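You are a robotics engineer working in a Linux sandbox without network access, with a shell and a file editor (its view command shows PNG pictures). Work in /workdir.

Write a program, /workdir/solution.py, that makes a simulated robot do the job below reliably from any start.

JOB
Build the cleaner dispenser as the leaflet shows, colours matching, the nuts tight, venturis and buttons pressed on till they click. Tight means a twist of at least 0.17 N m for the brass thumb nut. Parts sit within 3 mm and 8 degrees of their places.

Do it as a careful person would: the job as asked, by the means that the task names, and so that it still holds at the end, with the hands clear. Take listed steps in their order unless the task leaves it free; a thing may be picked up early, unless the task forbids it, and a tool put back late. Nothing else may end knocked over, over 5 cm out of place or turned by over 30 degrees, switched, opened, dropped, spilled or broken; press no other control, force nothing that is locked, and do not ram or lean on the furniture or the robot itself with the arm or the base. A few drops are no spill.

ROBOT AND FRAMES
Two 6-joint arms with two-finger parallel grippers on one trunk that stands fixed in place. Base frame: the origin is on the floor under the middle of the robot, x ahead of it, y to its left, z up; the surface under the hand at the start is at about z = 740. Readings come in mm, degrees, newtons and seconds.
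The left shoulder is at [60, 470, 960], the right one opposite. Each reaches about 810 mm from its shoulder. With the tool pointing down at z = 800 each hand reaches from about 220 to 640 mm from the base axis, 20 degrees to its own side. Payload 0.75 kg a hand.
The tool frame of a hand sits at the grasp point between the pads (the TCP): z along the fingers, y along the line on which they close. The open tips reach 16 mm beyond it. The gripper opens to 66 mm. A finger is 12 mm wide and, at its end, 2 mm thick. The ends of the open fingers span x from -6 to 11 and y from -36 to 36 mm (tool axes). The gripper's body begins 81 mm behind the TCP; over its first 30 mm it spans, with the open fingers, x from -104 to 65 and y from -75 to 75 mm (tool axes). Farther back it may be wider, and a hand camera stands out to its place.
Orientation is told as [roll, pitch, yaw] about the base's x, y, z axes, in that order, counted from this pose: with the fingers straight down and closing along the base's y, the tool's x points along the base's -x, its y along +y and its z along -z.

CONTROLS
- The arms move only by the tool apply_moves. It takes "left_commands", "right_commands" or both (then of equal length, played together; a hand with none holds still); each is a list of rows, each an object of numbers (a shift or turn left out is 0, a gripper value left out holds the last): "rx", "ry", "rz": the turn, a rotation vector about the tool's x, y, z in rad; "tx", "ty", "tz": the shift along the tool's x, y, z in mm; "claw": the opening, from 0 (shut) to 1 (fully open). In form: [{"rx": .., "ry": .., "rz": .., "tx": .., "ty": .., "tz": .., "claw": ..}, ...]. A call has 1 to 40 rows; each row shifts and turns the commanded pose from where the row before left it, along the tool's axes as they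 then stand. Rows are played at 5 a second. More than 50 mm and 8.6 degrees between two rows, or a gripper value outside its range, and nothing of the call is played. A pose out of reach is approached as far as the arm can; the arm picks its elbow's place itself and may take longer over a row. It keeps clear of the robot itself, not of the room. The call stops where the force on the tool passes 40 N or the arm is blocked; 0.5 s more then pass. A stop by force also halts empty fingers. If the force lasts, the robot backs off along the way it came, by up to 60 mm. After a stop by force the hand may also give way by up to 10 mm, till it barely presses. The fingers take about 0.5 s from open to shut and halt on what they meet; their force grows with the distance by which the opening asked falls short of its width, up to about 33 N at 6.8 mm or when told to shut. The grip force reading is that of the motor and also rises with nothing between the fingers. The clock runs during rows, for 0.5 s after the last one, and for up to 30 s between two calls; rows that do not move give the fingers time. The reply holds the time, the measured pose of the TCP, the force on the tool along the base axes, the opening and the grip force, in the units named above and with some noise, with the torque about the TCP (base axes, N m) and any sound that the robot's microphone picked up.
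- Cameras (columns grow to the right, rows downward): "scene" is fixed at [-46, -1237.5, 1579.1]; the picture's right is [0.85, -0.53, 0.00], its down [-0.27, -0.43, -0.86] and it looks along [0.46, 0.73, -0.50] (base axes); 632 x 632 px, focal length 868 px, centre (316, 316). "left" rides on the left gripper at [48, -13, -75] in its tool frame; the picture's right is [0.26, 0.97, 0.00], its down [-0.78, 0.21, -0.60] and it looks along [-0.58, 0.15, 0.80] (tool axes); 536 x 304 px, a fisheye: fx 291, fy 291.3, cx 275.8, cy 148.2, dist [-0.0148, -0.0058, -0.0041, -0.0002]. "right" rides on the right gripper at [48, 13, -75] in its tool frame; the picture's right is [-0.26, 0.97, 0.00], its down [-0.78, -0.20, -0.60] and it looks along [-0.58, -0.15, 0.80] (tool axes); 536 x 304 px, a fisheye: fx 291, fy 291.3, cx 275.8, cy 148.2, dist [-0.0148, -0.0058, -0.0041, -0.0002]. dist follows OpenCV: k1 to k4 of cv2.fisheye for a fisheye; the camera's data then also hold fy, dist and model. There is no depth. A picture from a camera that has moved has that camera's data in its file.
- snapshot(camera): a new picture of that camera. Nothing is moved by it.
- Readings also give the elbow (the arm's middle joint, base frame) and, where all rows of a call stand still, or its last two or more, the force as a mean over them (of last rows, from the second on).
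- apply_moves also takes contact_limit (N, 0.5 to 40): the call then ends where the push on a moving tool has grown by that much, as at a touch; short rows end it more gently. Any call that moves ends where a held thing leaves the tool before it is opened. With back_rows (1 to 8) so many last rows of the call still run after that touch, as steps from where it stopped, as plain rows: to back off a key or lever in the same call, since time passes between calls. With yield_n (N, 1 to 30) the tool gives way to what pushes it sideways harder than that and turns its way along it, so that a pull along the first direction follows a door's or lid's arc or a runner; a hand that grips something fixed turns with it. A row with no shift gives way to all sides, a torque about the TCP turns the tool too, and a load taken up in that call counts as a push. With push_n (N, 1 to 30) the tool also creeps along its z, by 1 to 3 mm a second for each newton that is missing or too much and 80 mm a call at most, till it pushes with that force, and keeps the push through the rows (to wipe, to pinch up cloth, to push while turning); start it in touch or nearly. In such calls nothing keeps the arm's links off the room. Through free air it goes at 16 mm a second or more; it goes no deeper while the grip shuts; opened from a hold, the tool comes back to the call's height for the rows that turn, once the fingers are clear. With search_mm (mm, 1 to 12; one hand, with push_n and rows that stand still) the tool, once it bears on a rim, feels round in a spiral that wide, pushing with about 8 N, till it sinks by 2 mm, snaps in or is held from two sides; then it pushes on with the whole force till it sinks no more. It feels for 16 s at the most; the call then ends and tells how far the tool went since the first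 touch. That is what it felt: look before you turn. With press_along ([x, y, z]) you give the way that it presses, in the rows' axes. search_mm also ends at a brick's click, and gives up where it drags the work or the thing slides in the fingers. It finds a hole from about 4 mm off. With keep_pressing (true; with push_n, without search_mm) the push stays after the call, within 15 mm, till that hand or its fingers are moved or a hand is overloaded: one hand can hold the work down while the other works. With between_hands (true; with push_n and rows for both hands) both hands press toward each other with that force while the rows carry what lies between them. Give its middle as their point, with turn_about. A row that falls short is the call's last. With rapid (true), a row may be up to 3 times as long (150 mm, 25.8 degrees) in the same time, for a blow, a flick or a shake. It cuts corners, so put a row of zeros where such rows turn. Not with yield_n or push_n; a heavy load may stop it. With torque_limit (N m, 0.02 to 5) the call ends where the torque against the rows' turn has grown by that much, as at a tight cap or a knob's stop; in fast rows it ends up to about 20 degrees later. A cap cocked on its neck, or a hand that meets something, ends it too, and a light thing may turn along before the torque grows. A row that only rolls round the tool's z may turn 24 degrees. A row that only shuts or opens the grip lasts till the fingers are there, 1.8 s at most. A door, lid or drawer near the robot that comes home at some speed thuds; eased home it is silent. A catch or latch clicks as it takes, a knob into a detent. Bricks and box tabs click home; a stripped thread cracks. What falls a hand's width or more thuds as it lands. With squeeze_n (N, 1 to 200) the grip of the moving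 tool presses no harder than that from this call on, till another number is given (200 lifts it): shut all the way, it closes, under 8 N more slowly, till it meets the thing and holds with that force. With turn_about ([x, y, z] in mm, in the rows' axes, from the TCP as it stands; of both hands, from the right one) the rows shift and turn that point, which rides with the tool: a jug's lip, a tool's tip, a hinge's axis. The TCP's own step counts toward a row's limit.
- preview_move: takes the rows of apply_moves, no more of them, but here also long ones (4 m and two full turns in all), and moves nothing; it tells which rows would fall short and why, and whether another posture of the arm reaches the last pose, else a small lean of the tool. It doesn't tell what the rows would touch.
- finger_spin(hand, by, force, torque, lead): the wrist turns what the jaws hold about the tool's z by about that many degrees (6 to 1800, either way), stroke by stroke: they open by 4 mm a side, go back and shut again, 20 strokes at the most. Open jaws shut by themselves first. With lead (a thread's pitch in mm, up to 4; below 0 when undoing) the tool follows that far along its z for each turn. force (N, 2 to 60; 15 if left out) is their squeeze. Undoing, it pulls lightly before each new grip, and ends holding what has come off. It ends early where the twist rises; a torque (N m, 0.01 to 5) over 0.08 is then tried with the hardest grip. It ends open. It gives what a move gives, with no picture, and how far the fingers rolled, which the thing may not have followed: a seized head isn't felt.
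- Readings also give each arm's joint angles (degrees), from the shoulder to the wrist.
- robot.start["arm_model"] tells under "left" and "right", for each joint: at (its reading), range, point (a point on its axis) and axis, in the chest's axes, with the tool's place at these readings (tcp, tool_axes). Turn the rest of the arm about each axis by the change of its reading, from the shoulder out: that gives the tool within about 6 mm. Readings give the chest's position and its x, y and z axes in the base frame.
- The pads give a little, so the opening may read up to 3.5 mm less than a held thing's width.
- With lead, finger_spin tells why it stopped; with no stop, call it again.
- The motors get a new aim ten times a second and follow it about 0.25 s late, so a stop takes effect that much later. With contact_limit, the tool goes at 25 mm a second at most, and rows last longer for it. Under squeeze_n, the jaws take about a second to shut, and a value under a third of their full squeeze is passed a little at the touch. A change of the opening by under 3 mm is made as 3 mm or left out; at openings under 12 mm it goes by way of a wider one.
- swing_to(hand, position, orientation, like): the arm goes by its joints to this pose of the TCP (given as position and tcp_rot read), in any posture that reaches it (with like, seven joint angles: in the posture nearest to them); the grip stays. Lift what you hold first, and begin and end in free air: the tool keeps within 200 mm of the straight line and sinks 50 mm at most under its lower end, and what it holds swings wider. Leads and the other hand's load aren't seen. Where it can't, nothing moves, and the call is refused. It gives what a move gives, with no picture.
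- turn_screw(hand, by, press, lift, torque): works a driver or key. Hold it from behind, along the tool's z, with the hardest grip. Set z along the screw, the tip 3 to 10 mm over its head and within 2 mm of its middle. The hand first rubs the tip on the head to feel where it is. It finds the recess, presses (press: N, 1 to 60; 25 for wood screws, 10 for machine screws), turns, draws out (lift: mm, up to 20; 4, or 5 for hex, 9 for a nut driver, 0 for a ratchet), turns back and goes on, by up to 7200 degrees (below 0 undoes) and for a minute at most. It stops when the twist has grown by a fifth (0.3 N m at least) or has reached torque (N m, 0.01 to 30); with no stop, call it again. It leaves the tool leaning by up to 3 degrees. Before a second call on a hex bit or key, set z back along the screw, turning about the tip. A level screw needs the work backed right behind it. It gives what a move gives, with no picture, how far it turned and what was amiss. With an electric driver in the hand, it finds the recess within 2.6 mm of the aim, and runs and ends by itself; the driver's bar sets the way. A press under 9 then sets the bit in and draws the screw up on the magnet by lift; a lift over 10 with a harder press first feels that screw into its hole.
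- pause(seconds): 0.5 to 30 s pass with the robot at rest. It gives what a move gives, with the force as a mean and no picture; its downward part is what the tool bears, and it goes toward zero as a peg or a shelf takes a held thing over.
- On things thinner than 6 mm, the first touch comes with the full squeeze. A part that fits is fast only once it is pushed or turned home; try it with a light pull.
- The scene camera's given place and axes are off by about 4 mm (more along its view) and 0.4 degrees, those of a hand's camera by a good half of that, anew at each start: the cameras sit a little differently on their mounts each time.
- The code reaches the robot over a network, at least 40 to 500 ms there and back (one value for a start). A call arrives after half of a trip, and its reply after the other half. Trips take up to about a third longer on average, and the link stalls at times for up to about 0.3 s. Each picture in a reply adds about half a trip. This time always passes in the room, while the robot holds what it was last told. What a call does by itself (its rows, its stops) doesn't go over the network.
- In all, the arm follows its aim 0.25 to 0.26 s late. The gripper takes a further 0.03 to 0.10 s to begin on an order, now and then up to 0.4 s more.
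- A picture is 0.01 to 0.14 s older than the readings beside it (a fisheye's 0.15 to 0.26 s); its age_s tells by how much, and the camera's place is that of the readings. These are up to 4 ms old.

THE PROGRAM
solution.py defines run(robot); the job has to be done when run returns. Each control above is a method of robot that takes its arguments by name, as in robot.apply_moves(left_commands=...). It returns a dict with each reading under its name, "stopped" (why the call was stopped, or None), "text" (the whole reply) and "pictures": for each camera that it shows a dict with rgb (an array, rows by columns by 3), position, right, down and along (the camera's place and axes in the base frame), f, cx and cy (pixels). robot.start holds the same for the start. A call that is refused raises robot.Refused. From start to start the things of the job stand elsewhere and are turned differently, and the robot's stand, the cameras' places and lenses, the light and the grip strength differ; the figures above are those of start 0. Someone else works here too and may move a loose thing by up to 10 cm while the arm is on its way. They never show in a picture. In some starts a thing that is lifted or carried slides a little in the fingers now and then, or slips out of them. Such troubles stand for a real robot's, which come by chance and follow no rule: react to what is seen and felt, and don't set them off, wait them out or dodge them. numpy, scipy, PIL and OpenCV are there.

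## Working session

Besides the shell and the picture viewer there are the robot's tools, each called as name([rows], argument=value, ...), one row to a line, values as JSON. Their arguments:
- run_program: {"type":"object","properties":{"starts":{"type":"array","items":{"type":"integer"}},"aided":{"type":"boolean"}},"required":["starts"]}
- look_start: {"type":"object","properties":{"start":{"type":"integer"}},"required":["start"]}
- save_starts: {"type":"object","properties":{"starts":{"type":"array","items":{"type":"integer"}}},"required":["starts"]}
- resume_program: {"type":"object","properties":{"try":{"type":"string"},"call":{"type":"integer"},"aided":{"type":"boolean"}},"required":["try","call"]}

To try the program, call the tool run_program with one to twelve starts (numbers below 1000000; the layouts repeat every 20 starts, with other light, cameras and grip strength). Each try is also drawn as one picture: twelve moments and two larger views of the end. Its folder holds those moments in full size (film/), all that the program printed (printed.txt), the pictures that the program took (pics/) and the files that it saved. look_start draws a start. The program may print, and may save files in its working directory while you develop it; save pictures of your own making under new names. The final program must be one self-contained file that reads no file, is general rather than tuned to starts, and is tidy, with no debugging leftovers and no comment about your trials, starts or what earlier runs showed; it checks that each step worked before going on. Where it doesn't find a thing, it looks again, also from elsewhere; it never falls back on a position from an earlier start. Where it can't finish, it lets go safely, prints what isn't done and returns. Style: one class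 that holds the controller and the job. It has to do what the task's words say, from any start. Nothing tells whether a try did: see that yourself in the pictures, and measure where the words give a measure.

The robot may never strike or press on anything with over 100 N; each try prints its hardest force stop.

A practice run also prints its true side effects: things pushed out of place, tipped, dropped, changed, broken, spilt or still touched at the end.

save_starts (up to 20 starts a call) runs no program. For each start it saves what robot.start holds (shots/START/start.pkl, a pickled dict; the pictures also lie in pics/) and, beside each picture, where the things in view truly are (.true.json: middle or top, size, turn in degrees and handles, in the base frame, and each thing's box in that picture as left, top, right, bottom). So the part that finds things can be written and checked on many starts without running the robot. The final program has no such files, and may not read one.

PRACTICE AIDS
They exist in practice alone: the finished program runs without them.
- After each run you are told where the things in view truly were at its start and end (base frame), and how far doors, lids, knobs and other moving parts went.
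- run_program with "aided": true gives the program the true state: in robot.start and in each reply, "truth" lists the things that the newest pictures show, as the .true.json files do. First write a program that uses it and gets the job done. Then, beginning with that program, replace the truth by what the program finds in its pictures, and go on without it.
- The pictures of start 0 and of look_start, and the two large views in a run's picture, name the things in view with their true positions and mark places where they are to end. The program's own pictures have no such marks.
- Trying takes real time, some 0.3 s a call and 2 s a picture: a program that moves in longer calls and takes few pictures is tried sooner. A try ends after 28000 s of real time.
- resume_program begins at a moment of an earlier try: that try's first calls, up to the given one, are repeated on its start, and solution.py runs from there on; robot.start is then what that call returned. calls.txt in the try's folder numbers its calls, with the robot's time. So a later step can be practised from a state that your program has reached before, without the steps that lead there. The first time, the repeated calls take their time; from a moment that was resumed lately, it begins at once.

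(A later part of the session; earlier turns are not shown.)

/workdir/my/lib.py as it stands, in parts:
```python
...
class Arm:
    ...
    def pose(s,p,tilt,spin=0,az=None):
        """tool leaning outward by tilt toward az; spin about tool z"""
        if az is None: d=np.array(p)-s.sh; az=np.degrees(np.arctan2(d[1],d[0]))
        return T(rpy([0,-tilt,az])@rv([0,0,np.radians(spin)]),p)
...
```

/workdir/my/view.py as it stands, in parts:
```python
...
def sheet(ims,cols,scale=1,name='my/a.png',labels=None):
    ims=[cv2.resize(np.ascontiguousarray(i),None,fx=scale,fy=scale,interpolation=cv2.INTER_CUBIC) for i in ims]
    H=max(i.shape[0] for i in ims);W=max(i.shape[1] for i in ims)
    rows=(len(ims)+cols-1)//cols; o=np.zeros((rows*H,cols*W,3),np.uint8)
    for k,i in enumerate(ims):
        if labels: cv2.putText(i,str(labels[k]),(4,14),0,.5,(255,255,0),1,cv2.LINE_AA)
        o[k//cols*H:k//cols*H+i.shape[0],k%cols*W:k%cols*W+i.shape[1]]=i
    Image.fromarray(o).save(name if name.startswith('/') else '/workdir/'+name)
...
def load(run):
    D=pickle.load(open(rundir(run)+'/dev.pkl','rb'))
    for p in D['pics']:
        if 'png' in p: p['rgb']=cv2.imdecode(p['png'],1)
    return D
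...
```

View /workdir/runs/042_start7/film.png

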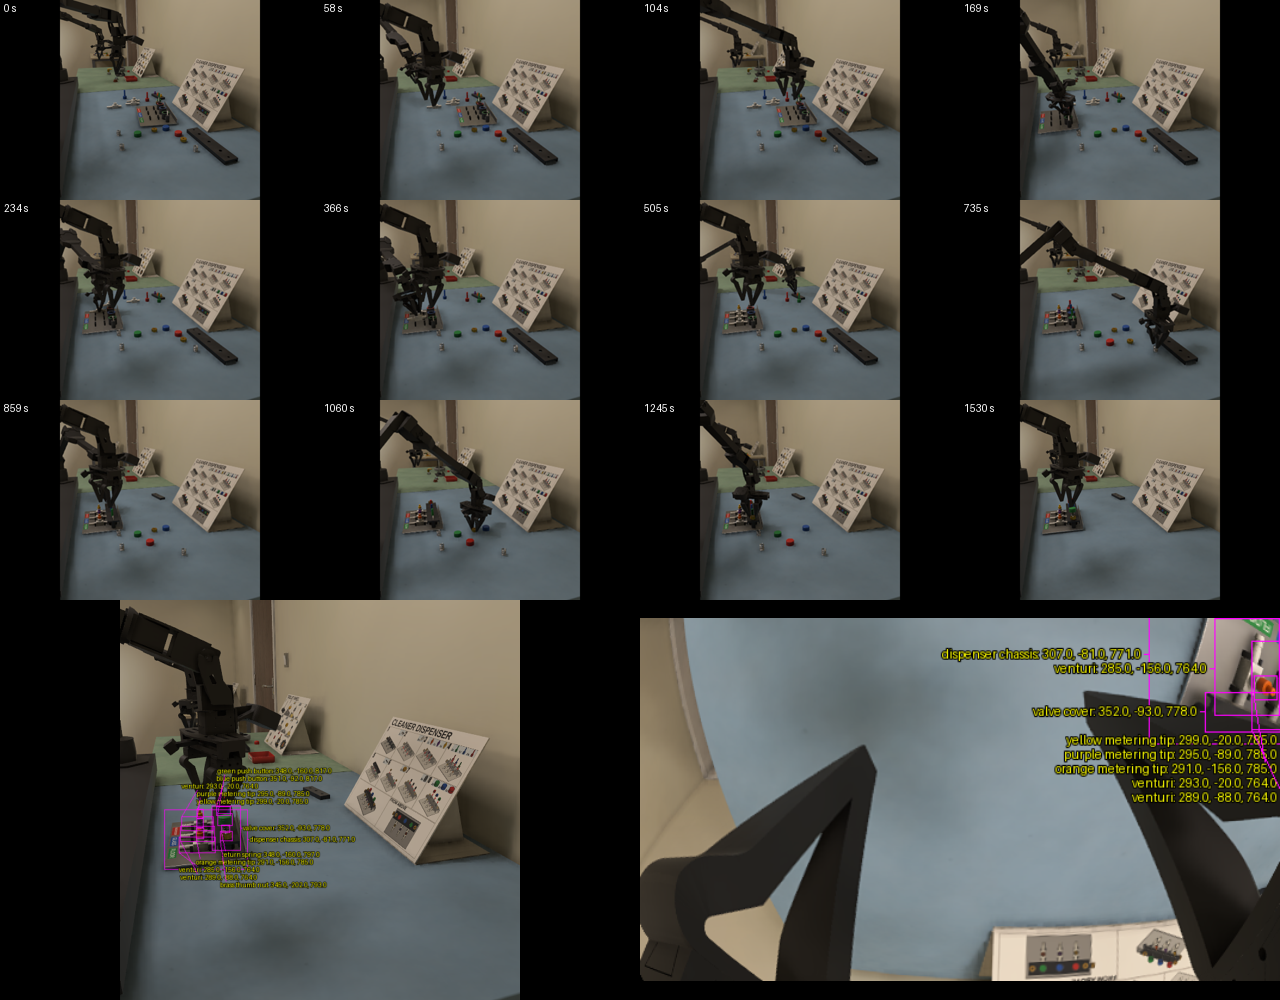

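```bash
cd /workdir; cat > my/lg.sh <<'EOF'
#!/bin/bash
# lg.sh RUN.START FROM TO  : log lines between call numbers, without sightings of bystanders
r=$(printf "%03d" ${1%.*}); d=/workdir/runs/${r}_start${1#*.}; f=$d/log.txt; [ -f $f ] || f=$d/printed.txt
awk -v a=$2 -v b=$3 '/^\[[0-9]+ /{n=substr($1,2)+0} n>=a&&n<=b' $f | grep -Ev "${4:-XXXX}" | sed 's/; the commanded pose.*//; s/| stopped.*| /| /' | cut -c1-${5:-160}
EOF
chmod +x my/lg.sh; my/lg.sh 42.3 100 330 "see .* (piston|tip|spring|button|nut|rack|cover)|settle miss [^r]*$" | head -120
```

```text
[103 252s]   held 15.6 pt [4.4, 0.0, 11.6]
[103 252s] set_down [335.0, -270.0, 740.0, 0.0, 0.0]
[111 265s]   lies [334.1, -270.7, 740.0, -14.9, 0.0]
[114 277s]   see 46 chassis steel (0.7, 169, 5.6) d(tool) [-0.2, 1.3, -0.1]
[114 277s] drag left 44 0.0 [561.1, -28.8, 739.9, -69.3, 0.1]
[119 289s] apply_moves | stopped in row 13 (left hand): the held thing left the tool
[122 294s]   dragged [381.0, -71.3, 740.0, -77.8, 0.0]
[124 299s]   see 47 chassis steel (0.83, 313, 0.1) d(tool) [0.8, 0.2, -0.0]
[124 299s]   found [489.5, -35.4, 740.0, -66.7, 0.0]
[127 311s]   see 48 chassis steel (0.77, 256, 4.1) d(tool) [0.5, -1.5, 0.7]
[127 311s] drag right 24 0.0 [490.2, -35.7, 740.0, -66.7, 0.0]
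[132 324s] apply_moves | stopped in row 16 (right hand): the held thing left the tool
[135 329s]   dragged [298.4, -76.4, 740.0, -79.2, 0.0]
[137 333s]   see 49 chassis steel (0.83, 338, 0.2) d(tool) [0.6, 0.1, -0.3]
[137 333s]   found [344.0, -75.3, 740.0, -73.8, 0.0]
[139 338s]   see 50 chassis steel (0.82, 279, 1.3) d(tool) [0.5, 0.1, 0.5]
[139 338s] drag right 0 0.0 [343.7, -75.7, 740.0, -73.8, 0.0]
[149 358s]   dragged [306.1, -84.6, 740.0, -78.6, 0.0]
[151 363s]   see 51 chassis steel (0.83, 374, 0.0) d(tool) [-0.2, -2.8, -0.3]
[151 363s]   found [307.8, -83.9, 740.0, -74.1, 0.0]
[151 363s] CK draw_chassis_near pic 52
[151 363s] STEP calibrate_left
[154 373s]   see 52 chassis steel (0.78, 487, 6.3) d(tool) [1.9, 1.3, 0.2]
[156 379s]   see 53 chassis steel (0.78, 418, 6.4) d(tool) [-0.9, 1.5, 0.2]
[156 379s] CK calibrate_left pic 54
[156 379s] STEP calibrate_right
[159 390s]   see 54 chassis steel (0.82, 406, 0.1) d(tool) [-0.0, 0.1, -0.0]
[161 394s]   see 55 chassis steel (0.78, 388, 0.4) d(tool) [-0.3, 0.2, 0.1]
[161 394s] CK calibrate_right pic 56
[161 394s] STEP install_venturi_white_-68.0
[162 400s] pick left venturi white [361.8, 207.9, 740.0, -113.9, 0.0] tilt 0 w 20 cost 2.9
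[166 407s]   see 56 venturi white (0.78, 120, 0.2) d(tool) [0.4, 0.1, -0.1]
[170 415s]   held 18.8 pt [2.7, 0.0, 12.4]
[173 423s]     settle miss [0.7, -1.1, 3.0] rel [1.2, 0.5, 27.5, 0.8, -3.3, -0.1]
[174 423s]   see 57 venturi white (0.64, 90, 1.0) d(tool) [0.3, 0.1, -0.3]
[174 423s]   see 57 chassis steel (0.73, 227, 4.4) d(tool) [0.3, -1.1, 0.3]
[177 429s]     settle miss [-0.2, 0.1, 0.8] rel [-0.1, -0.1, 19.3, 0.6, -2.7, 0.2]
[179 432s]     settle miss [0.3, -0.4, 0.8] rel [0.4, 0.2, 10.3, 0.3, -1.3, 0.1]
[181 434s]     settle miss [-0.3, -0.5, 3.2] rel [0.4, -0.4, 1.7, -0.1, -0.0, 0.0]
[182 436s] swing_to | None | heard: snap
[183 437s]     press [0.0, 0.4, -1.2] [2.1, -6.2, 14.2]
[183 437s]   leaving [0.0, -0.3, 0.5, -0.1, -0.0, 0.0]
[188 445s]   see 58 chassis steel (0.72, 283, 1.1) d(tool) [-0.1, -0.3, -0.1]
[188 445s]   see 58 venturi white (0.74, 90, 0.1) d(tool) [-0.0, 0.1, -0.1]
[188 445s]   left venturi white [-0.1, 0.1, 0.1, 0.2, 0.1, -0.0]
[188 445s] CK install_venturi_white_-68.0 pic 59
[188 445s] STEP install_venturi_white_0.0
[188 445s] pick left venturi white [364.5, 125.5, 739.9, -82.5, 0.1] tilt 8 w 17 cost 7.0
[192 455s]   see 59 venturi white None d(tool) [0.0, 0.0, 0.0]
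setback: the venturi is not where it was
[192 455s] RECOVER [('left', 29.8, None), ('right', 65.8, None)] pic 60
[196 462s]   see 60 venturi white (0.82, 55, 0.3) d(tool) [1.3, -0.5, 0.0]
[196 462s] pick left venturi white [287.3, 138.3, 740.0, -81.1, 0.0] tilt 8 w 17 cost 7.0
[200 470s]   see 61 venturi white (0.69, 111, 0.3) d(tool) [-0.1, 0.0, 0.1]
[204 478s]   held 15.1 pt [3.3, 0.0, 12.4]
[207 486s]     settle miss [2.1, -0.6, 5.9] rel [1.4, 2.1, 30.5, 0.7, -3.7, 0.2]
[208 486s]   see 62 venturi white (0.65, 87, 0.5) d(tool) [0.2, -0.1, -0.4]
[208 486s]   see 62 chassis steel (0.74, 413, 2.4) d(tool) [-0.6, -0.5, -0.1]
[211 491s]     settle miss [0.2, 0.1, 0.9] rel [-0.0, 0.3, 19.4, 0.5, -2.4, -0.2]
[213 494s]     settle miss [0.1, -1.4, 5.5] rel [1.7, -0.3, 15.0, 0.2, -1.8, -0.0]
[215 496s]   see 63 venturi white (0.61, 77, 3.6) d(tool) [0.2, 0.1, -0.0]
[215 496s]   see 63 chassis steel (0.72, 417, 0.5) d(tool) [0.1, -0.1, -0.0]
[218 502s]     settle miss [-0.9, -0.0, -0.4] rel [-0.3, -0.8, 18.1, 0.5, -2.1, -0.1]
[221 506s]     settle miss [0.4, 0.3, 0.2] rel [-0.2, 0.4, 18.7, 0.2, -2.3, -0.1]
[223 509s]     settle miss [0.8, -1.5, 5.6] rel [1.8, 0.4, 15.1, 0.2, -1.5, -0.1]
[225 511s]   see 64 venturi white (0.54, 74, 3.0) d(tool) [0.0, 0.1, 0.1]
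[225 511s]   see 64 chassis steel (0.73, 422, 0.8) d(tool) [-0.3, -0.1, -0.1]
[228 517s]     settle miss [0.0, 0.1, 0.2] rel [-0.1, -0.8, 18.7, 0.3, -2.4, 0.0]
[230 520s]     settle miss [1.0, -1.4, 5.1] rel [1.8, -0.2, 14.6, 0.3, -1.7, 0.1]
[232 522s]   see 65 venturi white (0.61, 83, 2.4) d(tool) [0.3, -0.1, -1.0]
[232 522s]   see 65 chassis steel (0.72, 425, 1.0) d(tool) [-0.1, -0.1, 0.3]
[235 528s]     settle miss [-0.5, -0.5, 0.6] rel [0.3, 0.2, 19.1, 0.2, -2.3, 0.0]
[238 532s]     settle miss [0.8, -0.1, 0.2] rel [0.3, 1.6, 18.7, 0.2, -2.4, -0.2]
[241 536s]     settle miss [-0.4, -0.0, 0.6] rel [-0.1, 0.4, 19.1, 0.1, -2.4, 0.2]
[243 539s]     settle miss [0.6, -1.9, 6.7] rel [2.2, 1.0, 16.2, 0.4, -1.7, -0.0]
[245 541s]   see 66 venturi white (0.56, 79, 3.8) d(tool) [-0.1, 0.1, 0.3]
[245 541s]   see 66 chassis steel (0.72, 414, 0.2) d(tool) [-0.0, -0.0, -0.1]
[248 547s]     settle miss [0.2, -0.0, -0.3] rel [1.4, 0.1, 18.2, 0.3, -2.4, 0.2]
[250 550s]     settle miss [0.5, -0.7, 6.2] rel [2.3, 0.3, 15.7, 0.3, -1.6, 0.1]
[252 552s]   see 67 venturi white (0.55, 76, 1.8) d(tool) [0.0, 0.0, -0.1]
[252 552s]   see 67 chassis steel (0.71, 414, 0.4) d(tool) [-0.2, 0.0, -0.0]
[255 558s]     settle miss [-0.9, -0.2, -0.6] rel [-1.3, -0.9, 17.9, 0.3, -2.4, 0.0]
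[258 562s]     settle miss [0.0, 0.2, -0.1] rel [-1.5, 0.0, 18.4, 0.2, -2.4, -0.0]
[260 565s]     settle miss [0.4, 0.5, 5.7] rel [-1.7, 0.6, 15.2, 0.2, -1.3, -0.1]
[262 568s]   see 68 venturi white (0.53, 77, 0.9) d(tool) [-0.0, 0.0, 0.0]
[262 568s]   see 68 chassis steel (0.71, 401, 0.3) d(tool) [-0.1, -0.1, 0.1]
[265 573s]     settle miss [0.6, 0.2, -0.3] rel [0.0, -1.0, 18.2, 0.3, -2.4, -0.2]
[267 576s]     settle miss [1.6, -1.6, 5.1] rel [2.4, -0.5, 14.6, 0.4, -1.9, -0.1]
[269 578s]   see 69 venturi white (0.52, 72, 1.8) d(tool) [0.1, 0.0, -0.1]
[269 578s]   see 69 chassis steel (0.74, 426, 0.2) d(tool) [0.0, -0.0, -0.1]
[272 584s]     settle miss [-0.9, -0.1, -0.0] rel [-0.3, 0.8, 18.5, 0.4, -2.2, 0.1]
[275 588s]     settle miss [0.2, 0.4, 0.4] rel [-0.3, 2.0, 18.9, 0.3, -2.4, 0.2]
[277 591s]     settle miss [1.2, -2.1, 6.5] rel [2.7, 2.3, 16.0, 0.3, -1.8, -0.2]
setback: the venturi does not enter its place
[278 593s] RECOVER [('left', 14.8, 'venturi'), ('right', 65.8, None)] pic 70
[283 602s]     settle miss [-0.5, -0.3, -0.2] rel [0.3, -0.6, 24.3, 0.5, -3.4, -0.0]
[284 602s]   see 70 venturi white (0.61, 85, 0.8) d(tool) [-0.2, -0.2, -0.1]
[284 602s]   see 70 chassis steel (0.71, 413, 0.5) d(tool) [-0.2, -0.2, 0.0]
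[287 608s]     settle miss [0.4, -0.1, 0.4] rel [0.0, 0.4, 18.9, 0.4, -2.1, -0.1]
[289 611s]     settle miss [-0.2, 0.3, -0.1] rel [-0.2, -0.1, 9.4, 0.1, -1.4, 0.0]
[291 614s]     settle miss [0.1, 0.2, 3.2] rel [0.0, 0.1, 1.7, -0.0, -0.4, 0.0]
[293 616s]     press [0.1, 0.0, -0.4] [1.5, -3.3, 12.1]
[295 619s] pause | None | heard: snap
[295 619s]     press [-0.4, 0.2, -1.6] [4.7, -9.9, 16.9]
[295 619s]   leaving [-0.2, -1.0, 0.1, -1.1, -0.5, 0.3]
[300 626s]   see 71 chassis steel (0.74, 462, 0.5) d(tool) [-0.2, -0.1, 0.0]
[300 626s]   see 71 venturi white (0.77, 93, 0.4) d(tool) [-0.1, -0.1, -0.0]
[300 626s]   left venturi white [0.2, -0.1, 0.0, -0.2, -0.4, 0.4]
[300 626s] CK install_venturi_white_0.0 pic 72
[300 626s] STEP install_venturi_white_68.0
[300 626s] pick left venturi white [519.6, 209.3, 740.0, -97.0, 0.0] tilt 24 w 17 cost 14.3
[304 637s]   see 72 venturi white (0.76, 106, 0.1) d(tool) [0.3, -0.3, -0.2]
[308 645s]   held 15.1 pt [4.4, 0.0, 11.7]
[311 654s]     settle miss [4.7, -1.0, 4.1] rel [2.6, 4.9, 28.7, 1.7, -3.7, -0.5]
[312 654s]   see 73 venturi white (0.53, 81, 0.1) d(tool) [0.4, 0.0, -0.4]
[312 654s]   see 73 chassis steel (0.63, 203, 1.3) d(tool) [-0.6, -0.2, -0.0]
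[315 659s]     settle miss [1.4, -0.5, 1.5] rel [1.0, 1.3, 20.0, 0.5, -2.6, -0.1]
[318 663s]     settle miss [-0.2, 0.3, 0.9] rel [-0.4, 0.1, 19.4, 0.7, -2.4, 0.1]
[320 666s]     settle miss [0.8, -2.2, 5.8] rel [2.7, 0.2, 15.3, 0.2, -2.0, 0.2]
[322 668s]   see 74 venturi white (0.57, 88, 0.1) d(tool) [0.5, 0.0, -0.5]
```

```bash
cd /workdir; my/lg.sh 42.3 0 101 "see .* (tip|spring|button|nut|rack|cover|venturi)|settle miss [^r]*$" | head -70; echo; my/lg.sh 42.3 470 540 "see .* (tip|spring|button|nut|rack|cover|venturi)|settle miss" | head -30
```

```text
[0 0s] STEP get_ready
[8 18s]   see 0 chassis steel (0.8, 398, 0.0) d(tool) [4.2, -2.2, -2.9]
[8 18s]   found [556.4, -30.4, 740.0, -67.7, 0.0]
[10 22s]   see 1 chassis steel (0.77, 384, 1.0) d(tool) [-0.7, -2.2, -0.2]
[12 26s]   see 2 chassis steel (0.78, 436, 0.5) d(tool) [0.3, -0.2, 0.1]
[14 32s]   see 3 chassis steel (0.79, 446, 0.4) d(tool) [-0.0, 0.5, -0.2]
[16 40s]   see 4 chassis steel (0.77, 425, 1.1) d(tool) [0.3, -0.6, -0.3]
[18 45s]   see 5 chassis steel (0.76, 381, 0.5) d(tool) [-0.2, 0.0, -0.0]
[20 51s]   see 6 chassis steel (0.79, 219, 1.8) d(tool) [1.4, -0.4, 1.2]
[20 51s]   see 6 piston red (0.84, 40, 0.4) d(tool) [0.7, -1.8, 0.2]
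[20 51s]   see 6 piston green (0.86, 46, 0.9) d(tool) [1.8, -2.3, 0.1]
[22 56s]   see 7 chassis steel (0.85, 43, 1.7) d(tool) [0.1, 0.5, 0.9]
[22 56s]   see 7 piston red (0.83, 51, 3.0) d(tool) [1.1, -0.7, 0.3]
[22 56s]   see 7 piston green (0.83, 56, 1.5) d(tool) [0.7, -0.4, 0.1]
[24 60s]   see 8 chassis steel (0.77, 74, 1.6) d(tool) [-0.8, 0.3, 0.4]
[24 60s]   see 8 piston red None d(tool) [0.0, 0.0, 0.0]
[24 60s]   see 8 piston green (0.8, 44, 2.9) d(tool) [0.4, -0.5, -0.2]
[26 65s]   see 9 chassis steel None d(tool) [0.0, 0.0, 0.0]
[26 65s]   see 9 piston red (0.86, 41, 1.2) d(tool) [-0.3, -0.0, -0.2]
[26 65s]   see 9 piston green (0.86, 43, 0.7) d(tool) [-0.2, 0.0, -0.1]
[28 69s]   see 10 chassis steel (0.63, 42, 0.2) d(tool) [0.2, -0.3, 0.2]
[28 69s]   see 10 piston red (0.82, 31, 0.4) d(tool) [-0.0, 0.1, -0.1]
[28 69s]   see 10 piston green (0.84, 41, 0.4) d(tool) [-0.0, 0.1, -0.1]
[30 73s]   see 11 chassis steel (0.78, 190, 0.8) d(tool) [0.1, 0.4, 0.4]
[30 73s]   see 11 piston red (0.85, 44, 0.5) d(tool) [-0.0, 0.1, -0.1]
[30 73s]   see 11 piston green (0.86, 60, 0.6) d(tool) [-0.0, 0.1, -0.0]
[32 78s]   see 12 chassis steel None d(tool) [0.0, 0.0, 0.0]
[32 78s]   see 12 piston red (0.86, 48, 0.3) d(tool) [-0.2, 0.1, 0.1]
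[32 78s]   see 12 piston green None d(tool) [0.0, 0.0, 0.0]
[34 82s]   see 13 chassis steel (0.73, 37, 0.0) d(tool) [0.0, -0.0, -0.0]
[34 82s]   see 13 piston red None d(tool) [0.0, 0.0, 0.0]
[34 82s]   see 13 piston green None d(tool) [0.0, 0.0, 0.0]
[36 87s]   see 14 chassis steel (0.75, 205, 0.9) d(tool) [0.5, -0.3, 0.6]
[36 87s]   see 14 piston red None d(tool) [0.0, 0.0, 0.0]
[36 87s]   see 14 piston green None d(tool) [0.0, 0.0, 0.0]
[38 91s]   see 15 chassis steel (0.79, 337, 0.5) d(tool) [0.3, -0.1, -0.0]
[38 91s]   see 15 piston red None d(tool) [0.0, 0.0, 0.0]
[38 91s]   see 15 piston green None d(tool) [0.0, 0.0, 0.0]
[40 97s]   see 16 chassis steel (0.63, 47, 0.8) d(tool) [0.7, -0.6, 0.6]
[40 97s]   see 16 piston red (0.77, 23, 0.1) d(tool) [-0.0, 0.0, -0.0]
[40 97s]   see 16 piston green (0.82, 23, 0.2) d(tool) [0.0, 0.1, 0.1]
[42 102s]   see 17 chassis steel (0.78, 211, 0.4) d(tool) [0.3, 0.3, -0.0]
[42 102s]   see 17 piston red None d(tool) [0.0, 0.0, 0.0]
[42 102s]   see 17 piston green None d(tool) [0.0, 0.0, 0.0]
[42 102s]   see 17 piston blue (0.58, 12, 2.5) d(tool) [1.5, -6.4, 1.7]
[45 112s]   see 18 chassis steel (0.84, 367, 0.8) d(tool) [2.5, 3.9, -2.1]
[47 117s]   see 19 chassis steel (0.8, 407, 2.5) d(tool) [0.0, 0.9, 0.2]
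[49 121s]   see 20 chassis steel (0.75, 366, 7.5) d(tool) [-3.6, 1.6, 0.4]
[51 126s]   see 21 chassis steel (0.74, 486, 3.3) d(tool) [1.0, -0.0, 0.5]
[53 132s]   see 22 chassis steel (0.76, 423, 1.6) d(tool) [0.3, 0.8, -0.3]
[55 138s]   see 23 chassis steel (0.76, 122, 9.1) d(tool) [0.0, 3.1, -2.0]
[55 138s]   see 23 piston red None d(tool) [0.0, 0.0, 0.0]
[55 138s]   see 23 piston blue None d(tool) [0.0, 0.0, 0.0]
[55 138s]   see 23 piston green None d(tool) [0.0, 0.0, 0.0]
[57 143s]   see 24 chassis steel (0.88, 40, 4.9) d(tool) [1.3, -0.4, 1.3]
[57 143s]   see 24 piston red None d(tool) [0.0, 0.0, 0.0]
[57 143s]   see 24 piston blue None d(tool) [0.0, 0.0, 0.0]
[57 143s]   see 24 piston green None d(tool) [0.0, 0.0, 0.0]
[59 147s]   see 25 chassis steel None d(tool) [0.0, 0.0, 0.0]
[59 147s]   see 25 piston red None d(tool) [0.0, 0.0, 0.0]
[59 147s]   see 25 piston blue None d(tool) [0.0, 0.0, 0.0]
[59 147s]   see 25 piston green None d(tool) [0.0, 0.0, 0.0]
[61 152s]   see 26 chassis steel None d(tool) [0.0, 0.0, 0.0]
[61 152s]   see 26 piston red None d(tool) [0.0, 0.0, 0.0]
[61 152s]   see 26 piston blue None d(tool) [0.0, 0.0, 0.0]
[61 152s]   see 26 piston green None d(tool) [0.0, 0.0, 0.0]
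[63 156s]   see 27 chassis steel (0.7, 177, 1.3) d(tool) [-0.0, -1.1, -0.3]
[63 156s]   see 27 piston red (0.68, 14, 1.2) d(tool) [0.0, 0.4, 0.2]
[63 156s]   see 27 piston green (0.62, 9, 0.5) d(tool) [0.0, 0.0, 0.2]
[63 156s] CK get_ready pic 28

[477 962s]   see 93 chassis steel (0.76, 94, 0.5) d(tool) [-0.3, -0.2, -0.3]
[477 962s]   see 93 piston green (0.87, 45, 0.1) d(tool) [-0.0, 0.1, -0.1]
[479 966s]   see 94 chassis steel None d(tool) [0.0, 0.0, 0.0]
[479 966s]   see 94 piston green (0.81, 55, 2.4) d(tool) [-0.3, -0.4, -0.2]
[481 971s]   see 95 chassis steel None d(tool) [0.0, 0.0, 0.0]
[481 971s]   see 95 piston green (0.75, 30, 6.9) d(tool) [-0.1, -0.6, -0.9]
[483 975s]   see 96 chassis steel None d(tool) [0.0, 0.0, 0.0]
[483 975s]   see 96 piston green (0.85, 43, 4.8) d(tool) [0.1, -0.7, -0.5]
[485 979s]   see 97 chassis steel (0.75, 97, 0.4) d(tool) [-0.1, 0.2, 0.3]
[485 979s]   see 97 piston green (0.82, 42, 0.9) d(tool) [-0.2, -0.2, -0.1]
[487 984s]   see 98 chassis steel None d(tool) [0.0, 0.0, 0.0]
[487 984s]   see 98 piston green (0.86, 58, 1.3) d(tool) [-0.2, -0.3, -0.0]
[489 988s]   see 99 chassis steel None d(tool) [0.0, 0.0, 0.0]
[489 988s]   see 99 piston green (0.84, 21, 2.2) d(tool) [0.4, -0.2, -0.3]
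[491 992s]   see 100 chassis steel None d(tool) [0.0, 0.0, 0.0]
[491 992s]   see 100 piston green None d(tool) [0.0, 0.0, 0.0]
[493 997s]   see 101 chassis steel (0.77, 373, 0.9) d(tool) [-0.2, -0.5, -0.2]
[493 997s]   see 101 piston green None d(tool) [0.0, 0.0, 0.0]
[495 1001s]   see 102 chassis steel None d(tool) [0.0, 0.0, 0.0]
[495 1001s]   see 102 piston green None d(tool) [0.0, 0.0, 0.0]
[497 1007s]   see 103 chassis steel (0.43, 16, 0.6) d(tool) [0.4, -0.5, -0.4]
[497 1007s]   see 103 piston green (0.83, 27, 0.4) d(tool) [-0.1, -0.3, -0.0]
[499 1012s]   see 104 chassis steel (0.66, 40, 0.3) d(tool) [0.3, -0.4, 0.2]
[499 1012s]   see 104 piston green None d(tool) [0.0, 0.0, 0.0]
[499 1012s]   see 104 piston blue None d(tool) [-0.0, -2.6, 0.8]
[501 1017s]   see 105 chassis steel (0.58, 21, 0.4) d(tool) [-0.3, 0.3, 0.4]
[501 1017s]   see 105 piston green (0.82, 54, 9.1) d(tool) [-0.3, -0.6, -0.4]
[503 1021s]   see 106 chassis steel None d(tool) [0.0, 0.0, 0.0]
[503 1021s]   see 106 piston green None d(tool) [0.0, 0.0, 0.0]
[505 1025s]   see 107 chassis steel None d(tool) [0.0, 0.0, 0.0]
```

```bash
cd /workdir; my/lg.sh 42.8 40 330 "see |settle miss" | head -70
```

```text
[45 92s] CK get_ready pic 19
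[45 92s] STEP draw_chassis_near
[45 92s] pick right spring wire [399.6, -150.3, 740.0, -0.0, 0.0] tilt 0 w 16.4 cost 0.0
setback: the spring is not where it was
[49 99s] RECOVER [('left', 65.9, None), ('right', 29.2, None)] pic 20
[53 105s] pick right spring wire [419.6, -93.1, 740.0, -0.0, 0.0] tilt 0 w 16.4 cost 0.0
[61 116s]   held 15.8 pt [4.3, 0.0, 12.4]
[61 116s] set_down [410.0, -285.0, 740.0, 0.0, 0.0]
[69 127s]   lies [409.9, -285.3, 740.0, -14.7, 0.0]
[69 127s] pick right button blue [535.4, -217.5, 740.0, 0.0, 0.0] tilt 0 w 30.7 cost 0.0
[77 140s]   held 29.9 pt [3.5, 0.0, 11.7]
[77 140s] set_down [545.0, -240.0, 740.0, 0.0, 0.0]
[85 149s]   lies [544.7, -240.3, 740.0, 0.2, 0.0]
[87 154s] drag right 32 0.0 [556.6, -27.0, 740.0, -105.4, 0.0]
[92 164s] apply_moves | stopped in row 14 (right hand): the held thing left the tool
[95 167s]   dragged [371.0, -61.3, 740.0, -101.1, 0.0]
[97 171s]   found [443.0, -55.0, 740.0, -106.0, 0.0]
[99 176s] drag right 4 0.0 [443.0, -55.1, 740.0, -105.9, 0.0]
[111 198s]   dragged [301.8, -75.0, 740.0, -104.0, 0.0]
[113 202s]   found [319.1, -59.4, 740.0, -115.3, 0.0]
[115 206s] drag right 0 0.0 [318.9, -59.6, 740.0, -115.2, 0.0]
[123 217s]   dragged [308.3, -76.7, 740.0, -100.9, 0.0]
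[125 221s]   found [315.4, -63.9, 740.0, -114.7, 0.0]
[127 225s] drag right 0 0.0 [315.4, -63.6, 740.0, -114.6, 0.0]
[135 236s]   dragged [306.8, -77.6, 740.0, -101.2, 0.0]
[137 240s]   found [313.5, -65.4, 740.0, -114.4, 0.0]
[139 244s] drag right 0 0.0 [313.3, -65.3, 740.0, -114.4, 0.0]
[146 254s]   dragged [313.3, -65.3, 740.0, -114.4, 0.0]
[148 257s]   found [313.3, -65.7, 740.0, -114.5, 0.0]
setback: the chassis does not come to its place
[148 257s] RECOVER [('left', 65.9, None), ('right', 65.9, None)] pic 37
[151 263s] drag right 0 0.0 [313.4, -65.7, 740.0, -114.4, 0.0]
[158 272s]   dragged [313.4, -65.7, 740.0, -114.4, 0.0]
[160 275s]   found [313.7, -66.2, 740.0, -114.6, 0.0]
[162 279s] drag right 0 0.0 [313.6, -65.9, 740.0, -114.4, 0.0]
[169 288s]   dragged [313.6, -65.9, 740.0, -114.4, 0.0]
[171 292s]   found [313.9, -66.1, 740.0, -114.5, 0.0]
[173 296s] drag right 0 0.0 [313.7, -66.0, 740.0, -114.4, 0.0]
[180 305s]   dragged [313.7, -66.0, 740.0, -114.4, 0.0]
[182 309s]   found [313.7, -65.9, 740.0, -114.4, 0.0]
[184 313s] drag right 0 0.0 [313.6, -66.0, 740.0, -114.4, 0.0]
[191 322s]   dragged [313.6, -66.0, 740.0, -114.4, 0.0]
[193 326s]   found [314.0, -66.3, 740.0, -114.5, 0.0]
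[195 329s] drag right 0 0.0 [313.9, -66.5, 740.0, -114.4, 0.0]
[202 339s]   dragged [313.9, -66.5, 740.0, -114.4, 0.0]
[204 342s]   found [314.0, -67.1, 740.0, -114.6, 0.0]
setback: the chassis does not come to its place
[204 342s] RECOVER [('left', 65.9, None), ('right', 65.9, None)] pic 47
[207 347s] drag right 0 0.0 [313.9, -67.1, 740.0, -114.5, 0.0]
[214 356s]   dragged [313.9, -67.1, 740.0, -114.5, 0.0]
[216 360s]   found [314.0, -67.0, 740.0, -114.6, 0.0]
[218 364s] drag right 0 0.0 [314.0, -67.0, 740.0, -114.4, 0.0]
[225 373s]   dragged [314.0, -67.0, 740.0, -114.4, 0.0]
[227 377s]   found [313.8, -67.2, 740.0, -114.6, 0.0]
[229 381s] drag right 0 0.0 [313.9, -67.1, 740.0, -114.5, 0.0]
[236 390s]   dragged [313.9, -67.1, 740.0, -114.5, 0.0]
[238 393s]   found [314.2, -67.9, 740.0, -114.6, 0.0]
[240 397s] drag right 0 0.0 [314.3, -67.5, 740.0, -114.5, 0.0]
[247 406s]   dragged [314.3, -67.5, 740.0, -114.5, 0.0]
[249 410s]   found [314.3, -67.7, 740.0, -114.6, 0.0]
[251 414s] drag right 0 0.0 [314.3, -67.4, 740.0, -114.4, 0.0]
[258 423s]   dragged [314.3, -67.4, 740.0, -114.4, 0.0]
[260 427s]   found [314.6, -67.6, 740.0, -114.5, 0.0]
setback: the chassis does not come to its place
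[260 427s] RECOVER [('left', 65.9, None), ('right', 65.9, None)] pic 57
[263 432s] drag right 0 0.0 [314.4, -67.5, 740.0, -114.5, 0.0]
[270 441s]   dragged [314.4, -67.5, 740.0, -114.5, 0.0]
[272 444s]   found [314.2, -67.7, 740.0, -114.6, 0.0]
[274 448s] drag right 0 0.0 [314.2, -67.8, 740.0, -114.5, 0.0]
[281 457s]   dragged [314.2, -67.8, 740.0, -114.5, 0.0]
```

```bash
cd /workdir; for s in 5 6 2 7; do echo == $s; awk '/STEP install_cover/{f=1} /STEP install_nut/{f=0} f' runs/042_start$s/printed.txt | awk '/pick right cover/{g=1} g' | sed 's/; the commanded pose.*//' | cut -c1-130 | head -$([ $s = 5 ] && echo 60 || echo 26); done
```

```text
== 5
[402 651s] pick right cover black [633.8, -365.5, 740.0, 75.7, 0.0] tilt 0 w 52 cost 6.0
[405 658s]     settle miss [-2.4, 3.6, -0.0]
[406 658s]   see 67 cover black (0.83, 196, 0.3) d(tool) [0.2, -0.0, -0.3]
[409 662s]     settle miss [0.1, 0.3, 0.0]
[410 664s]   held 51.5 pt [3.9, 0.0, 12.0]
[413 672s]     settle miss [-0.6, -1.1, -2.8] rel [0.9, -0.9, 44.9, 1.1, 1.1, -0.1]
[414 672s]   see 68 cover black (0.83, 246, 0.5) d(tool) [-0.6, -0.0, 0.0]
[414 672s]   see 68 chassis steel (0.53, 112, 1.2) d(tool) [-0.4, -0.0, 0.4]
[417 677s]     settle miss [-0.3, -0.0, -0.4] rel [-0.0, -0.3, 41.3, 0.5, 0.5, -0.0]
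[419 679s]     settle miss [0.7, 0.4, 0.1] rel [-0.2, 0.8, 32.8, 0.2, -0.1, 0.1]
[420 680s] swing_to | stopped (right hand): the force on the tool passed its limit at 40 N (the readings are from after the stop)
[421 681s]     settle miss [2.5, 3.2, 25.4] rel [-2.5, 3.4, 23.9, 0.7, 0.4, 0.0]
setback: stopped (right hand): the force on the tool passed its limit at 40 N (the readings are from after the stop)
[421 681s] RECOVER [('left', 65.9, None), ('right', 51.5, 'cover')] pic 69
[426 689s]     settle miss [0.2, -0.1, -0.3] rel [0.2, 0.2, 47.4, 1.3, 0.8, -0.0]
[427 689s]   see 69 cover black (0.81, 244, 8.2) d(tool) [0.0, 0.0, 0.0]
[427 689s]   see 69 chassis steel (0.54, 117, 0.6) d(tool) [-0.1, -0.1, 0.3]
[430 693s]     settle miss [-0.6, -0.0, -0.5] rel [-0.2, -0.6, 41.2, 0.5, 0.6, 0.0]
[432 695s]     settle miss [0.2, 0.9, -0.1] rel [-0.9, 0.5, 32.6, 0.0, 0.1, 0.0]
[434 697s]     settle miss [2.7, 4.4, 25.2] rel [-3.6, 4.0, 23.7, 1.2, 1.2, 0.0]
[436 699s]     settle miss [2.3, 6.5, 25.2] rel [-3.8, 4.2, 23.7, 1.3, 1.3, 0.0]
[438 701s]     settle miss [3.8, 3.0, 25.1] rel [-4.0, 4.6, 23.6, 1.0, 1.0, 0.0]
[440 703s]     settle miss [0.5, 4.2, 25.1] rel [-4.1, 4.8, 23.6, 1.0, 1.0, 0.0]
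[442 705s]     settle miss [6.1, 5.9, 25.2] rel [-4.2, 4.7, 23.7, 1.4, 1.3, -0.1]
[444 707s]     settle miss [3.3, 5.1, 25.2] rel [-4.2, 4.7, 23.7, 1.4, 1.3, -0.1]
setback: the cover does not go down
[444 707s] RECOVER [('left', 65.9, None), ('right', 51.5, 'cover')] pic 70
[449 714s]     settle miss [-0.6, 0.2, 0.4] rel [-0.4, -0.5, 48.1, 1.4, 1.1, 0.3]
[450 714s]   see 70 cover black (0.81, 239, 0.0) d(tool) [-0.0, 0.0, -0.2]
[450 714s]   see 70 chassis steel (0.55, 114, 0.3) d(tool) [-0.1, 0.1, 0.1]
[453 719s]     settle miss [1.1, 0.0, -0.5] rel [0.3, 1.1, 41.2, 0.6, 0.5, -0.1]
[456 721s]     settle miss [-0.1, -0.3, -0.7] rel [0.3, -0.2, 41.0, 0.6, 0.6, -0.2]
[458 723s]     settle miss [0.3, 0.3, 0.6] rel [-0.2, 0.4, 33.3, 0.1, 0.2, -0.2]
[460 725s]     settle miss [2.6, 1.8, 14.2] rel [-1.1, 3.1, 12.7, 0.5, 0.4, -0.4]
[462 727s]     settle miss [2.1, 3.7, 14.2] rel [-1.1, 3.1, 12.7, 0.7, 0.7, -0.4]
[464 729s]     settle miss [3.4, -0.0, 14.1] rel [-1.1, 3.3, 12.6, 0.3, 0.4, -0.4]
[466 731s]     settle miss [0.0, 1.1, 14.0] rel [-1.2, 3.3, 12.5, 0.1, 0.6, -0.4]
[468 733s]     settle miss [5.6, 2.7, 14.0] rel [-1.2, 3.3, 12.5, 0.8, 1.0, -0.5]
[470 735s]     settle miss [2.9, 2.0, 14.0] rel [-1.2, 3.4, 12.5, 0.5, 0.7, -0.5]
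setback: the cover does not go down
[470 735s] RECOVER [('left', 65.9, None), ('right', 51.5, 'cover')] pic 71
[475 743s]     settle miss [-0.3, 0.3, 0.1] rel [-0.4, -0.2, 47.8, 1.4, 1.2, -0.2]
[476 743s]   see 71 cover black (0.76, 212, 0.0) d(tool) [-0.0, 0.0, -0.5]
[476 743s]   see 71 chassis steel (0.56, 112, 0.6) d(tool) [-0.3, -0.0, 0.2]
[479 747s]     settle miss [1.4, -0.7, 0.3] rel [1.1, 1.2, 42.0, 0.8, 0.5, 0.3]
[482 750s]     settle miss [0.3, -0.6, -0.2] rel [0.7, 0.1, 41.5, 0.6, 0.5, -0.1]
[484 752s]     settle miss [0.7, 0.5, 0.8] rel [-0.3, 0.9, 33.5, 0.2, 0.1, -0.1]
[486 754s]     settle miss [1.4, 2.1, 24.5] rel [-1.7, 1.9, 23.0, 0.5, 0.4, -0.1]
[488 756s]     settle miss [-0.5, 1.4, 2.2] rel [0.6, -0.1, 0.7, 0.1, 0.1, 0.0]
[488 756s]   leaving [0.6, -0.1, 0.7, 0.1, 0.1, 0.0]
[493 762s]   see 72 chassis steel (0.56, 229, 0.9) d(tool) [-0.0, -0.3, -0.1]
[493 762s]   see 72 cover black (0.77, 92, 0.2) d(tool) [0.2, 0.3, -0.0]
[493 762s]   left cover black [0.1, -0.3, 0.0, 0.0, 0.0, -0.0]
[493 762s] CK install_cover_black_0.0 pic 73
== 6
[411 654s] pick right cover black [626.8, -352.7, 740.0, 96.2, 0.0] tilt 0 w 52 cost 7.1
[414 662s]     settle miss [-3.3, 1.2, 0.4]
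[415 662s]   see 69 cover black (0.82, 190, 1.0) d(tool) [-0.1, -1.0, -0.4]
[418 666s]     settle miss [0.2, -0.2, 0.2]
[419 667s]   held 51.5 pt [3.4, 0.0, 12.2]
[422 675s]     settle miss [-1.0, -0.3, -3.6] rel [0.1, -1.1, 44.1, 0.9, 0.7, -0.3]
[423 675s]   see 70 cover black (0.81, 233, 0.8) d(tool) [-0.5, 0.1, -0.0]
[423 675s]   see 70 chassis steel (0.53, 119, 0.8) d(tool) [-0.4, 0.0, 0.2]
[426 679s]     settle miss [0.4, -0.3, -0.4] rel [0.4, 0.3, 41.3, 0.8, 0.5, 0.4]
[428 681s]     settle miss [-0.7, 1.0, 0.2] rel [-1.1, -0.5, 32.9, -0.4, 0.1, 0.0]
[430 683s]     settle miss [1.9, 3.7, 25.3] rel [-3.2, 2.9, 23.8, 0.9, 0.9, -0.0]
[432 685s]     settle miss [1.4, 5.9, 25.2] rel [-3.4, 3.2, 23.7, 1.2, 1.1, -0.0]
[433 686s] swing_to | stopped (right hand): the force on the tool passed its limit at 40 N (the readings are from after the stop)
[434 687s]     settle miss [2.5, 2.5, 25.4] rel [-3.9, 3.2, 23.9, 0.8, 1.0, -0.1]
setback: stopped (right hand): the force on the tool passed its limit at 40 N (the readings are from after the stop)
[434 687s] RECOVER [('left', 66.0, None), ('right', 51.5, 'cover')] pic 71
[439 694s]     settle miss [-0.1, 0.1, -0.2] rel [-0.2, -0.1, 47.5, 1.4, 1.0, 0.1]
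[440 694s]   see 71 cover black (0.79, 230, 19.8) d(tool) [0.2, -0.0, -0.2]
[440 694s]   see 71 chassis steel (0.54, 116, 0.3) d(tool) [-0.1, 0.1, 0.2]
[443 698s]     settle miss [0.6, -0.4, -0.0] rel [0.5, 0.5, 41.7, 0.7, 0.8, -0.2]
[446 701s]     settle miss [-0.4, -0.1, 0.3] rel [-0.0, -0.4, 42.0, 0.6, 0.7, -0.1]
[448 703s]     settle miss [-0.1, 0.8, -0.2] rel [-0.8, 0.1, 32.5, -0.2, 0.0, -0.1]
[450 705s]     settle miss [2.5, 2.7, 25.2] rel [-2.0, 3.3, 23.8, 0.7, 0.7, -0.2]
[452 707s]     settle miss [2.2, 4.8, 25.3] rel [-2.1, 3.5, 23.8, 0.8, 0.8, -0.3]
[454 708s]     settle miss [3.4, 1.0, 25.3] rel [-2.1, 3.6, 23.8, 0.8, 0.8, -0.3]
[455 709s] swing_to | stopped (right hand): the force on the tool passed its limit at 40 N (the readings are from after the stop)
== 2
[492 766s] pick right cover black [626.3, -338.4, 740.0, 86.8, 0.0] tilt 0 w 52 cost 6.1
[495 774s]     settle miss [-2.8, 2.4, -0.3]
[496 774s]   see 73 cover black (0.83, 193, 0.4) d(tool) [-0.2, -0.0, -0.3]
[499 778s]     settle miss [-0.2, -0.1, -0.3]
[500 779s]   held 51.4 pt [3.5, 0.0, 11.7]
[503 787s]     settle miss [-0.6, -0.6, -3.3] rel [0.6, -0.7, 44.4, 1.0, 0.6, 0.0]
[504 787s]   see 74 cover black (0.8, 233, 0.9) d(tool) [-0.4, 0.0, 0.2]
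[504 787s]   see 74 chassis steel (0.61, 135, 0.1) d(tool) [-0.1, 0.0, 0.0]
[507 791s]     settle miss [0.9, -0.5, -0.8] rel [0.6, 0.9, 40.9, 0.6, 0.9, -0.1]
[510 794s]     settle miss [-0.9, 0.1, -0.3] rel [-0.2, -0.9, 41.4, 0.5, 0.8, 0.2]
[513 797s]     settle miss [0.3, 0.1, 0.9] rel [-0.0, 0.3, 42.6, 0.7, 0.5, -0.1]
[515 799s]     settle miss [-0.5, -0.3, -0.1] rel [0.2, -0.6, 32.6, -0.3, 0.1, -0.4]
[517 801s]     settle miss [2.3, 1.3, 13.8] rel [-1.1, 2.6, 12.4, 0.6, 0.7, -0.5]
[519 803s]     settle miss [2.1, 3.4, 13.7] rel [-1.2, 2.6, 12.3, 0.8, 0.9, -0.5]
[521 805s]     settle miss [2.6, -0.5, 13.7] rel [-1.3, 2.5, 12.2, 0.1, 0.5, -0.5]
[523 807s]     settle miss [-0.4, 1.1, 13.7] rel [-1.3, 2.7, 12.2, 0.1, 0.5, -0.6]
[525 809s]     settle miss [5.5, 1.8, 13.8] rel [-1.2, 2.8, 12.3, 0.7, 0.7, -0.5]
[527 811s]     settle miss [2.5, 1.5, 13.7] rel [-1.2, 2.8, 12.2, 0.5, 0.5, -0.6]
setback: the cover does not go down
[527 811s] RECOVER [('left', 66.0, None), ('right', 51.6, 'cover')] pic 75
[532 819s]     settle miss [0.6, 0.3, -0.5] rel [-0.2, 0.6, 47.2, 1.0, 1.4, -0.3]
[533 819s]   see 75 cover black (0.78, 199, 0.0) d(tool) [-0.2, -0.0, -0.6]
[533 819s]   see 75 chassis steel (0.6, 131, 0.3) d(tool) [-0.2, -0.1, 0.0]
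[536 824s]     settle miss [0.2, -1.2, 0.8] rel [1.3, 0.1, 42.5, 0.8, 0.3, 0.2]
[539 827s]     settle miss [0.5, -0.8, 0.2] rel [0.8, 0.5, 41.9, 0.7, 0.7, -0.0]
[542 830s]     settle miss [-0.2, 0.0, -0.3] rel [-0.1, -0.2, 41.4, 0.7, 0.6, -0.0]
== 7
[517 767s] pick right cover black [638.4, -449.0, 740.1, 93.2, 0.0] tilt 0 w 52 cost 6.8
[520 774s]     settle miss [-1.2, -0.1, 0.0]
[521 774s]   see 84 cover black (0.7, 166, 0.8) d(tool) [0.5, -0.1, -0.2]
[524 778s]     settle miss [-0.7, 0.0, -0.2]
[525 780s]   held 51.2 pt [3.6, 0.0, 11.8]
[528 790s]     settle miss [-2.6, 0.2, -3.8] rel [-0.1, -2.7, 43.9, 0.5, 1.2, -0.3]
[529 790s]   see 85 cover black (0.82, 250, 0.6) d(tool) [-0.5, -0.0, -0.2]
[529 790s]   see 85 chassis steel (0.57, 101, 1.9) d(tool) [0.3, -0.2, 0.6]
[532 794s]     settle miss [0.2, -0.1, 0.1] rel [0.1, 0.2, 41.8, 0.5, 0.9, 0.1]
[534 796s]     settle miss [-0.5, -0.6, 0.2] rel [0.6, -0.5, 32.9, -0.2, -0.0, -0.1]
[536 798s]     settle miss [0.5, -0.3, 2.3] rel [0.3, 0.5, 0.8, 0.1, 0.1, -0.0]
[536 798s]   leaving [0.3, 0.5, 0.8, 0.1, 0.1, -0.0]
[541 804s]   see 86 chassis steel (0.64, 240, 1.5) d(tool) [0.4, 0.1, 0.0]
[541 804s]   see 86 cover black (0.81, 94, 0.3) d(tool) [0.2, -0.3, -0.0]
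[541 804s]   left cover black [0.2, 0.3, -0.0, 0.1, -0.0, -0.0]
[541 804s] CK install_cover_black_0.0 pic 87
```

```bash
cd /workdir; my/lg.sh 42.6 604 720 "see .* (tip|spring|button|rack|cover|venturi|piston)" | head -50; cd my; python3 - <<'EOF'
from view import *
D=load('42.3')['pics']
sheet([D[i]['rgb'] for i in (7,8,9,17)],2,1.4,labels=[7,8,9,17])
EOF
```

```text
[605 978s] CK install_nut_brass_-110.0 pic 86
[605 978s] STEP install_nut_brass_110.0
[606 983s] pick right nut brass [686.7, -183.9, 740.0, -0.0, 0.0] tilt 32 w 24.0 cost 9.9
[609 991s]     settle miss [1.6, 1.2, 1.2]
[610 991s]   see 86 nut brass (0.65, 32, 0.8) d(tool) [1.0, -0.1, -0.9]
[613 994s]     settle miss [0.4, -0.2, 1.8]
[614 996s]   held 23.7 pt [4.8, 0.0, 13.4]
[617 1002s]     settle miss [-1.0, -1.3, -6.1] rel [1.1, -1.5, 12.5, 1.5, 0.5, 0.5]
[618 1002s]   see 87 nut brass (0.53, 28, 0.5) d(tool) [-3.7, 0.3, -0.8]
[618 1002s]   see 87 chassis steel (0.51, 225, 3.0) d(tool) [-0.2, -1.2, -0.1]
[621 1008s]     settle miss [-2.6, 2.8, 0.1] rel [-3.5, -1.7, 12.8, 1.2, 1.6, -0.4]
[624 1011s]     settle miss [-1.0, 0.6, -0.5] rel [-1.0, -0.8, 12.1, 1.2, 1.2, 0.1]
[627 1014s]     settle miss [-1.0, -0.3, -1.4] rel [-0.0, -1.1, 11.2, 1.2, 0.7, 0.0]
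[630 1017s]     settle miss [-0.8, 0.9, 0.1] rel [-1.2, -0.5, 12.7, 1.4, 0.9, -0.0]
[633 1020s]     settle miss [0.0, 0.3, 0.3] rel [-0.2, 0.1, 12.9, 1.6, 0.7, 0.4]
[635 1022s]     settle miss [2.4, 3.9, 5.1] rel [-3.2, 3.5, 8.7, 1.0, 1.0, -0.0]
[637 1024s]   see 88 nut brass None d(tool) [0.0, 0.0, 0.0]
[637 1024s]   see 88 chassis steel (0.56, 238, 8.1) d(tool) [-1.1, 0.8, -0.6]
[640 1029s]     settle miss [-0.5, 1.1, 0.8] rel [-1.3, -0.1, 13.4, 1.5, 1.1, -0.0]
[643 1032s]     settle miss [0.6, 0.7, 0.7] rel [-0.5, 0.8, 13.3, 1.6, 0.8, 0.1]
[646 1034s]     settle miss [0.6, 0.6, 0.5] rel [-0.4, 0.7, 13.1, 1.4, 0.9, -0.1]
[648 1036s]     settle miss [1.8, 2.4, 3.1] rel [-1.9, 2.5, 6.8, 0.8, 0.5, -0.2]
[650 1038s]     settle miss [2.3, 2.9, 8.0] rel [-2.3, 3.2, 6.6, 0.9, 0.8, -0.1]
[652 1040s]     settle miss [2.0, 5.1, 7.7] rel [-2.5, 3.5, 6.2, 1.0, 0.6, 0.6]
[654 1042s]     settle miss [3.5, 2.0, 7.4] rel [-3.0, 4.0, 6.0, 0.7, 0.6, -0.7]
[656 1044s]     settle miss [0.3, 3.4, 6.6] rel [-3.2, 4.3, 5.1, 0.8, 0.3, 0.2]
[658 1046s]     settle miss [6.5, 4.9, 6.9] rel [-3.0, 4.8, 5.5, 0.9, 0.7, -0.3]
[660 1048s]     settle miss [3.6, 4.0, 6.9] rel [-3.0, 4.8, 5.5, 1.0, 0.7, 0.0]
[660 1048s]   leaving [-3.0, 4.8, 5.5, 1.0, 0.7, 0.0]
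[664 1053s] apply_moves | None | right hand out of reach, approached as far as the arm can: row 2 (row 2: the arm can't take that pose from this posture; short 
[665 1053s]   see 89 chassis steel (0.47, 155, 20.0) d(tool) [-2.5, -0.8, -0.2]
[665 1053s]   see 89 nut brass None d(tool) [0.0, 0.0, 0.0]
[666 1055s] apply_moves | None | right hand out of reach, approached as far as the arm can: row 2 (row 2: the arm can't take that pose from this posture; short 
[666 1055s]   left nut brass [0.0, 0.0, 0.0, 0.0, 0.0, 0.0]
setback: out of reach
[666 1055s] RECOVER [('left', 66.0, None), ('right', 66.0, None)] pic 90
[668 1058s] pick right nut brass [375.0, -175.4, 793.5, 16.3, 0.0] tilt 0 w 24.0 cost 0.3
[671 1063s]     settle miss [5.0, -3.8, 0.7]
[672 1063s]   see 90 nut brass (0.43, 23, 1.8) d(tool) [0.3, -0.6, -8.6]
setback: the nut is not where it was
[672 1063s] RECOVER [('left', 66.0, None), ('right', 37.0, None)] pic 91
[673 1064s] pick right nut brass [373.7, -177.2, 802.3, 15.3, 17.3] tilt 8 w 24.0 cost 0.7
[676 1069s]     settle miss [1.7, 0.5, 2.0]
[677 1069s]   see 91 nut brass (0.45, 23, 1.2) d(tool) [-1.9, 0.5, 0.3]
[680 1073s]     settle miss [-0.4, -0.6, 0.6]
[681 1074s]   held 23.2 pt [2.8, 0.0, 12.5]
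[684 1079s]     settle miss [0.1, -0.1, -0.8] rel [0.2, 0.1, 17.8, 2.1, 0.8, 0.2]
[685 1079s]   see 92 nut brass None d(tool) [0.0, 0.0, 0.0]
[685 1079s]   see 92 chassis steel (0.55, 217, 1.6) d(tool) [0.4, 0.1, -0.3]
[688 1083s]     settle miss [0.0, -0.1, -0.9] rel [0.1, 0.0, 11.7, 1.5, 0.9, -0.0]
```

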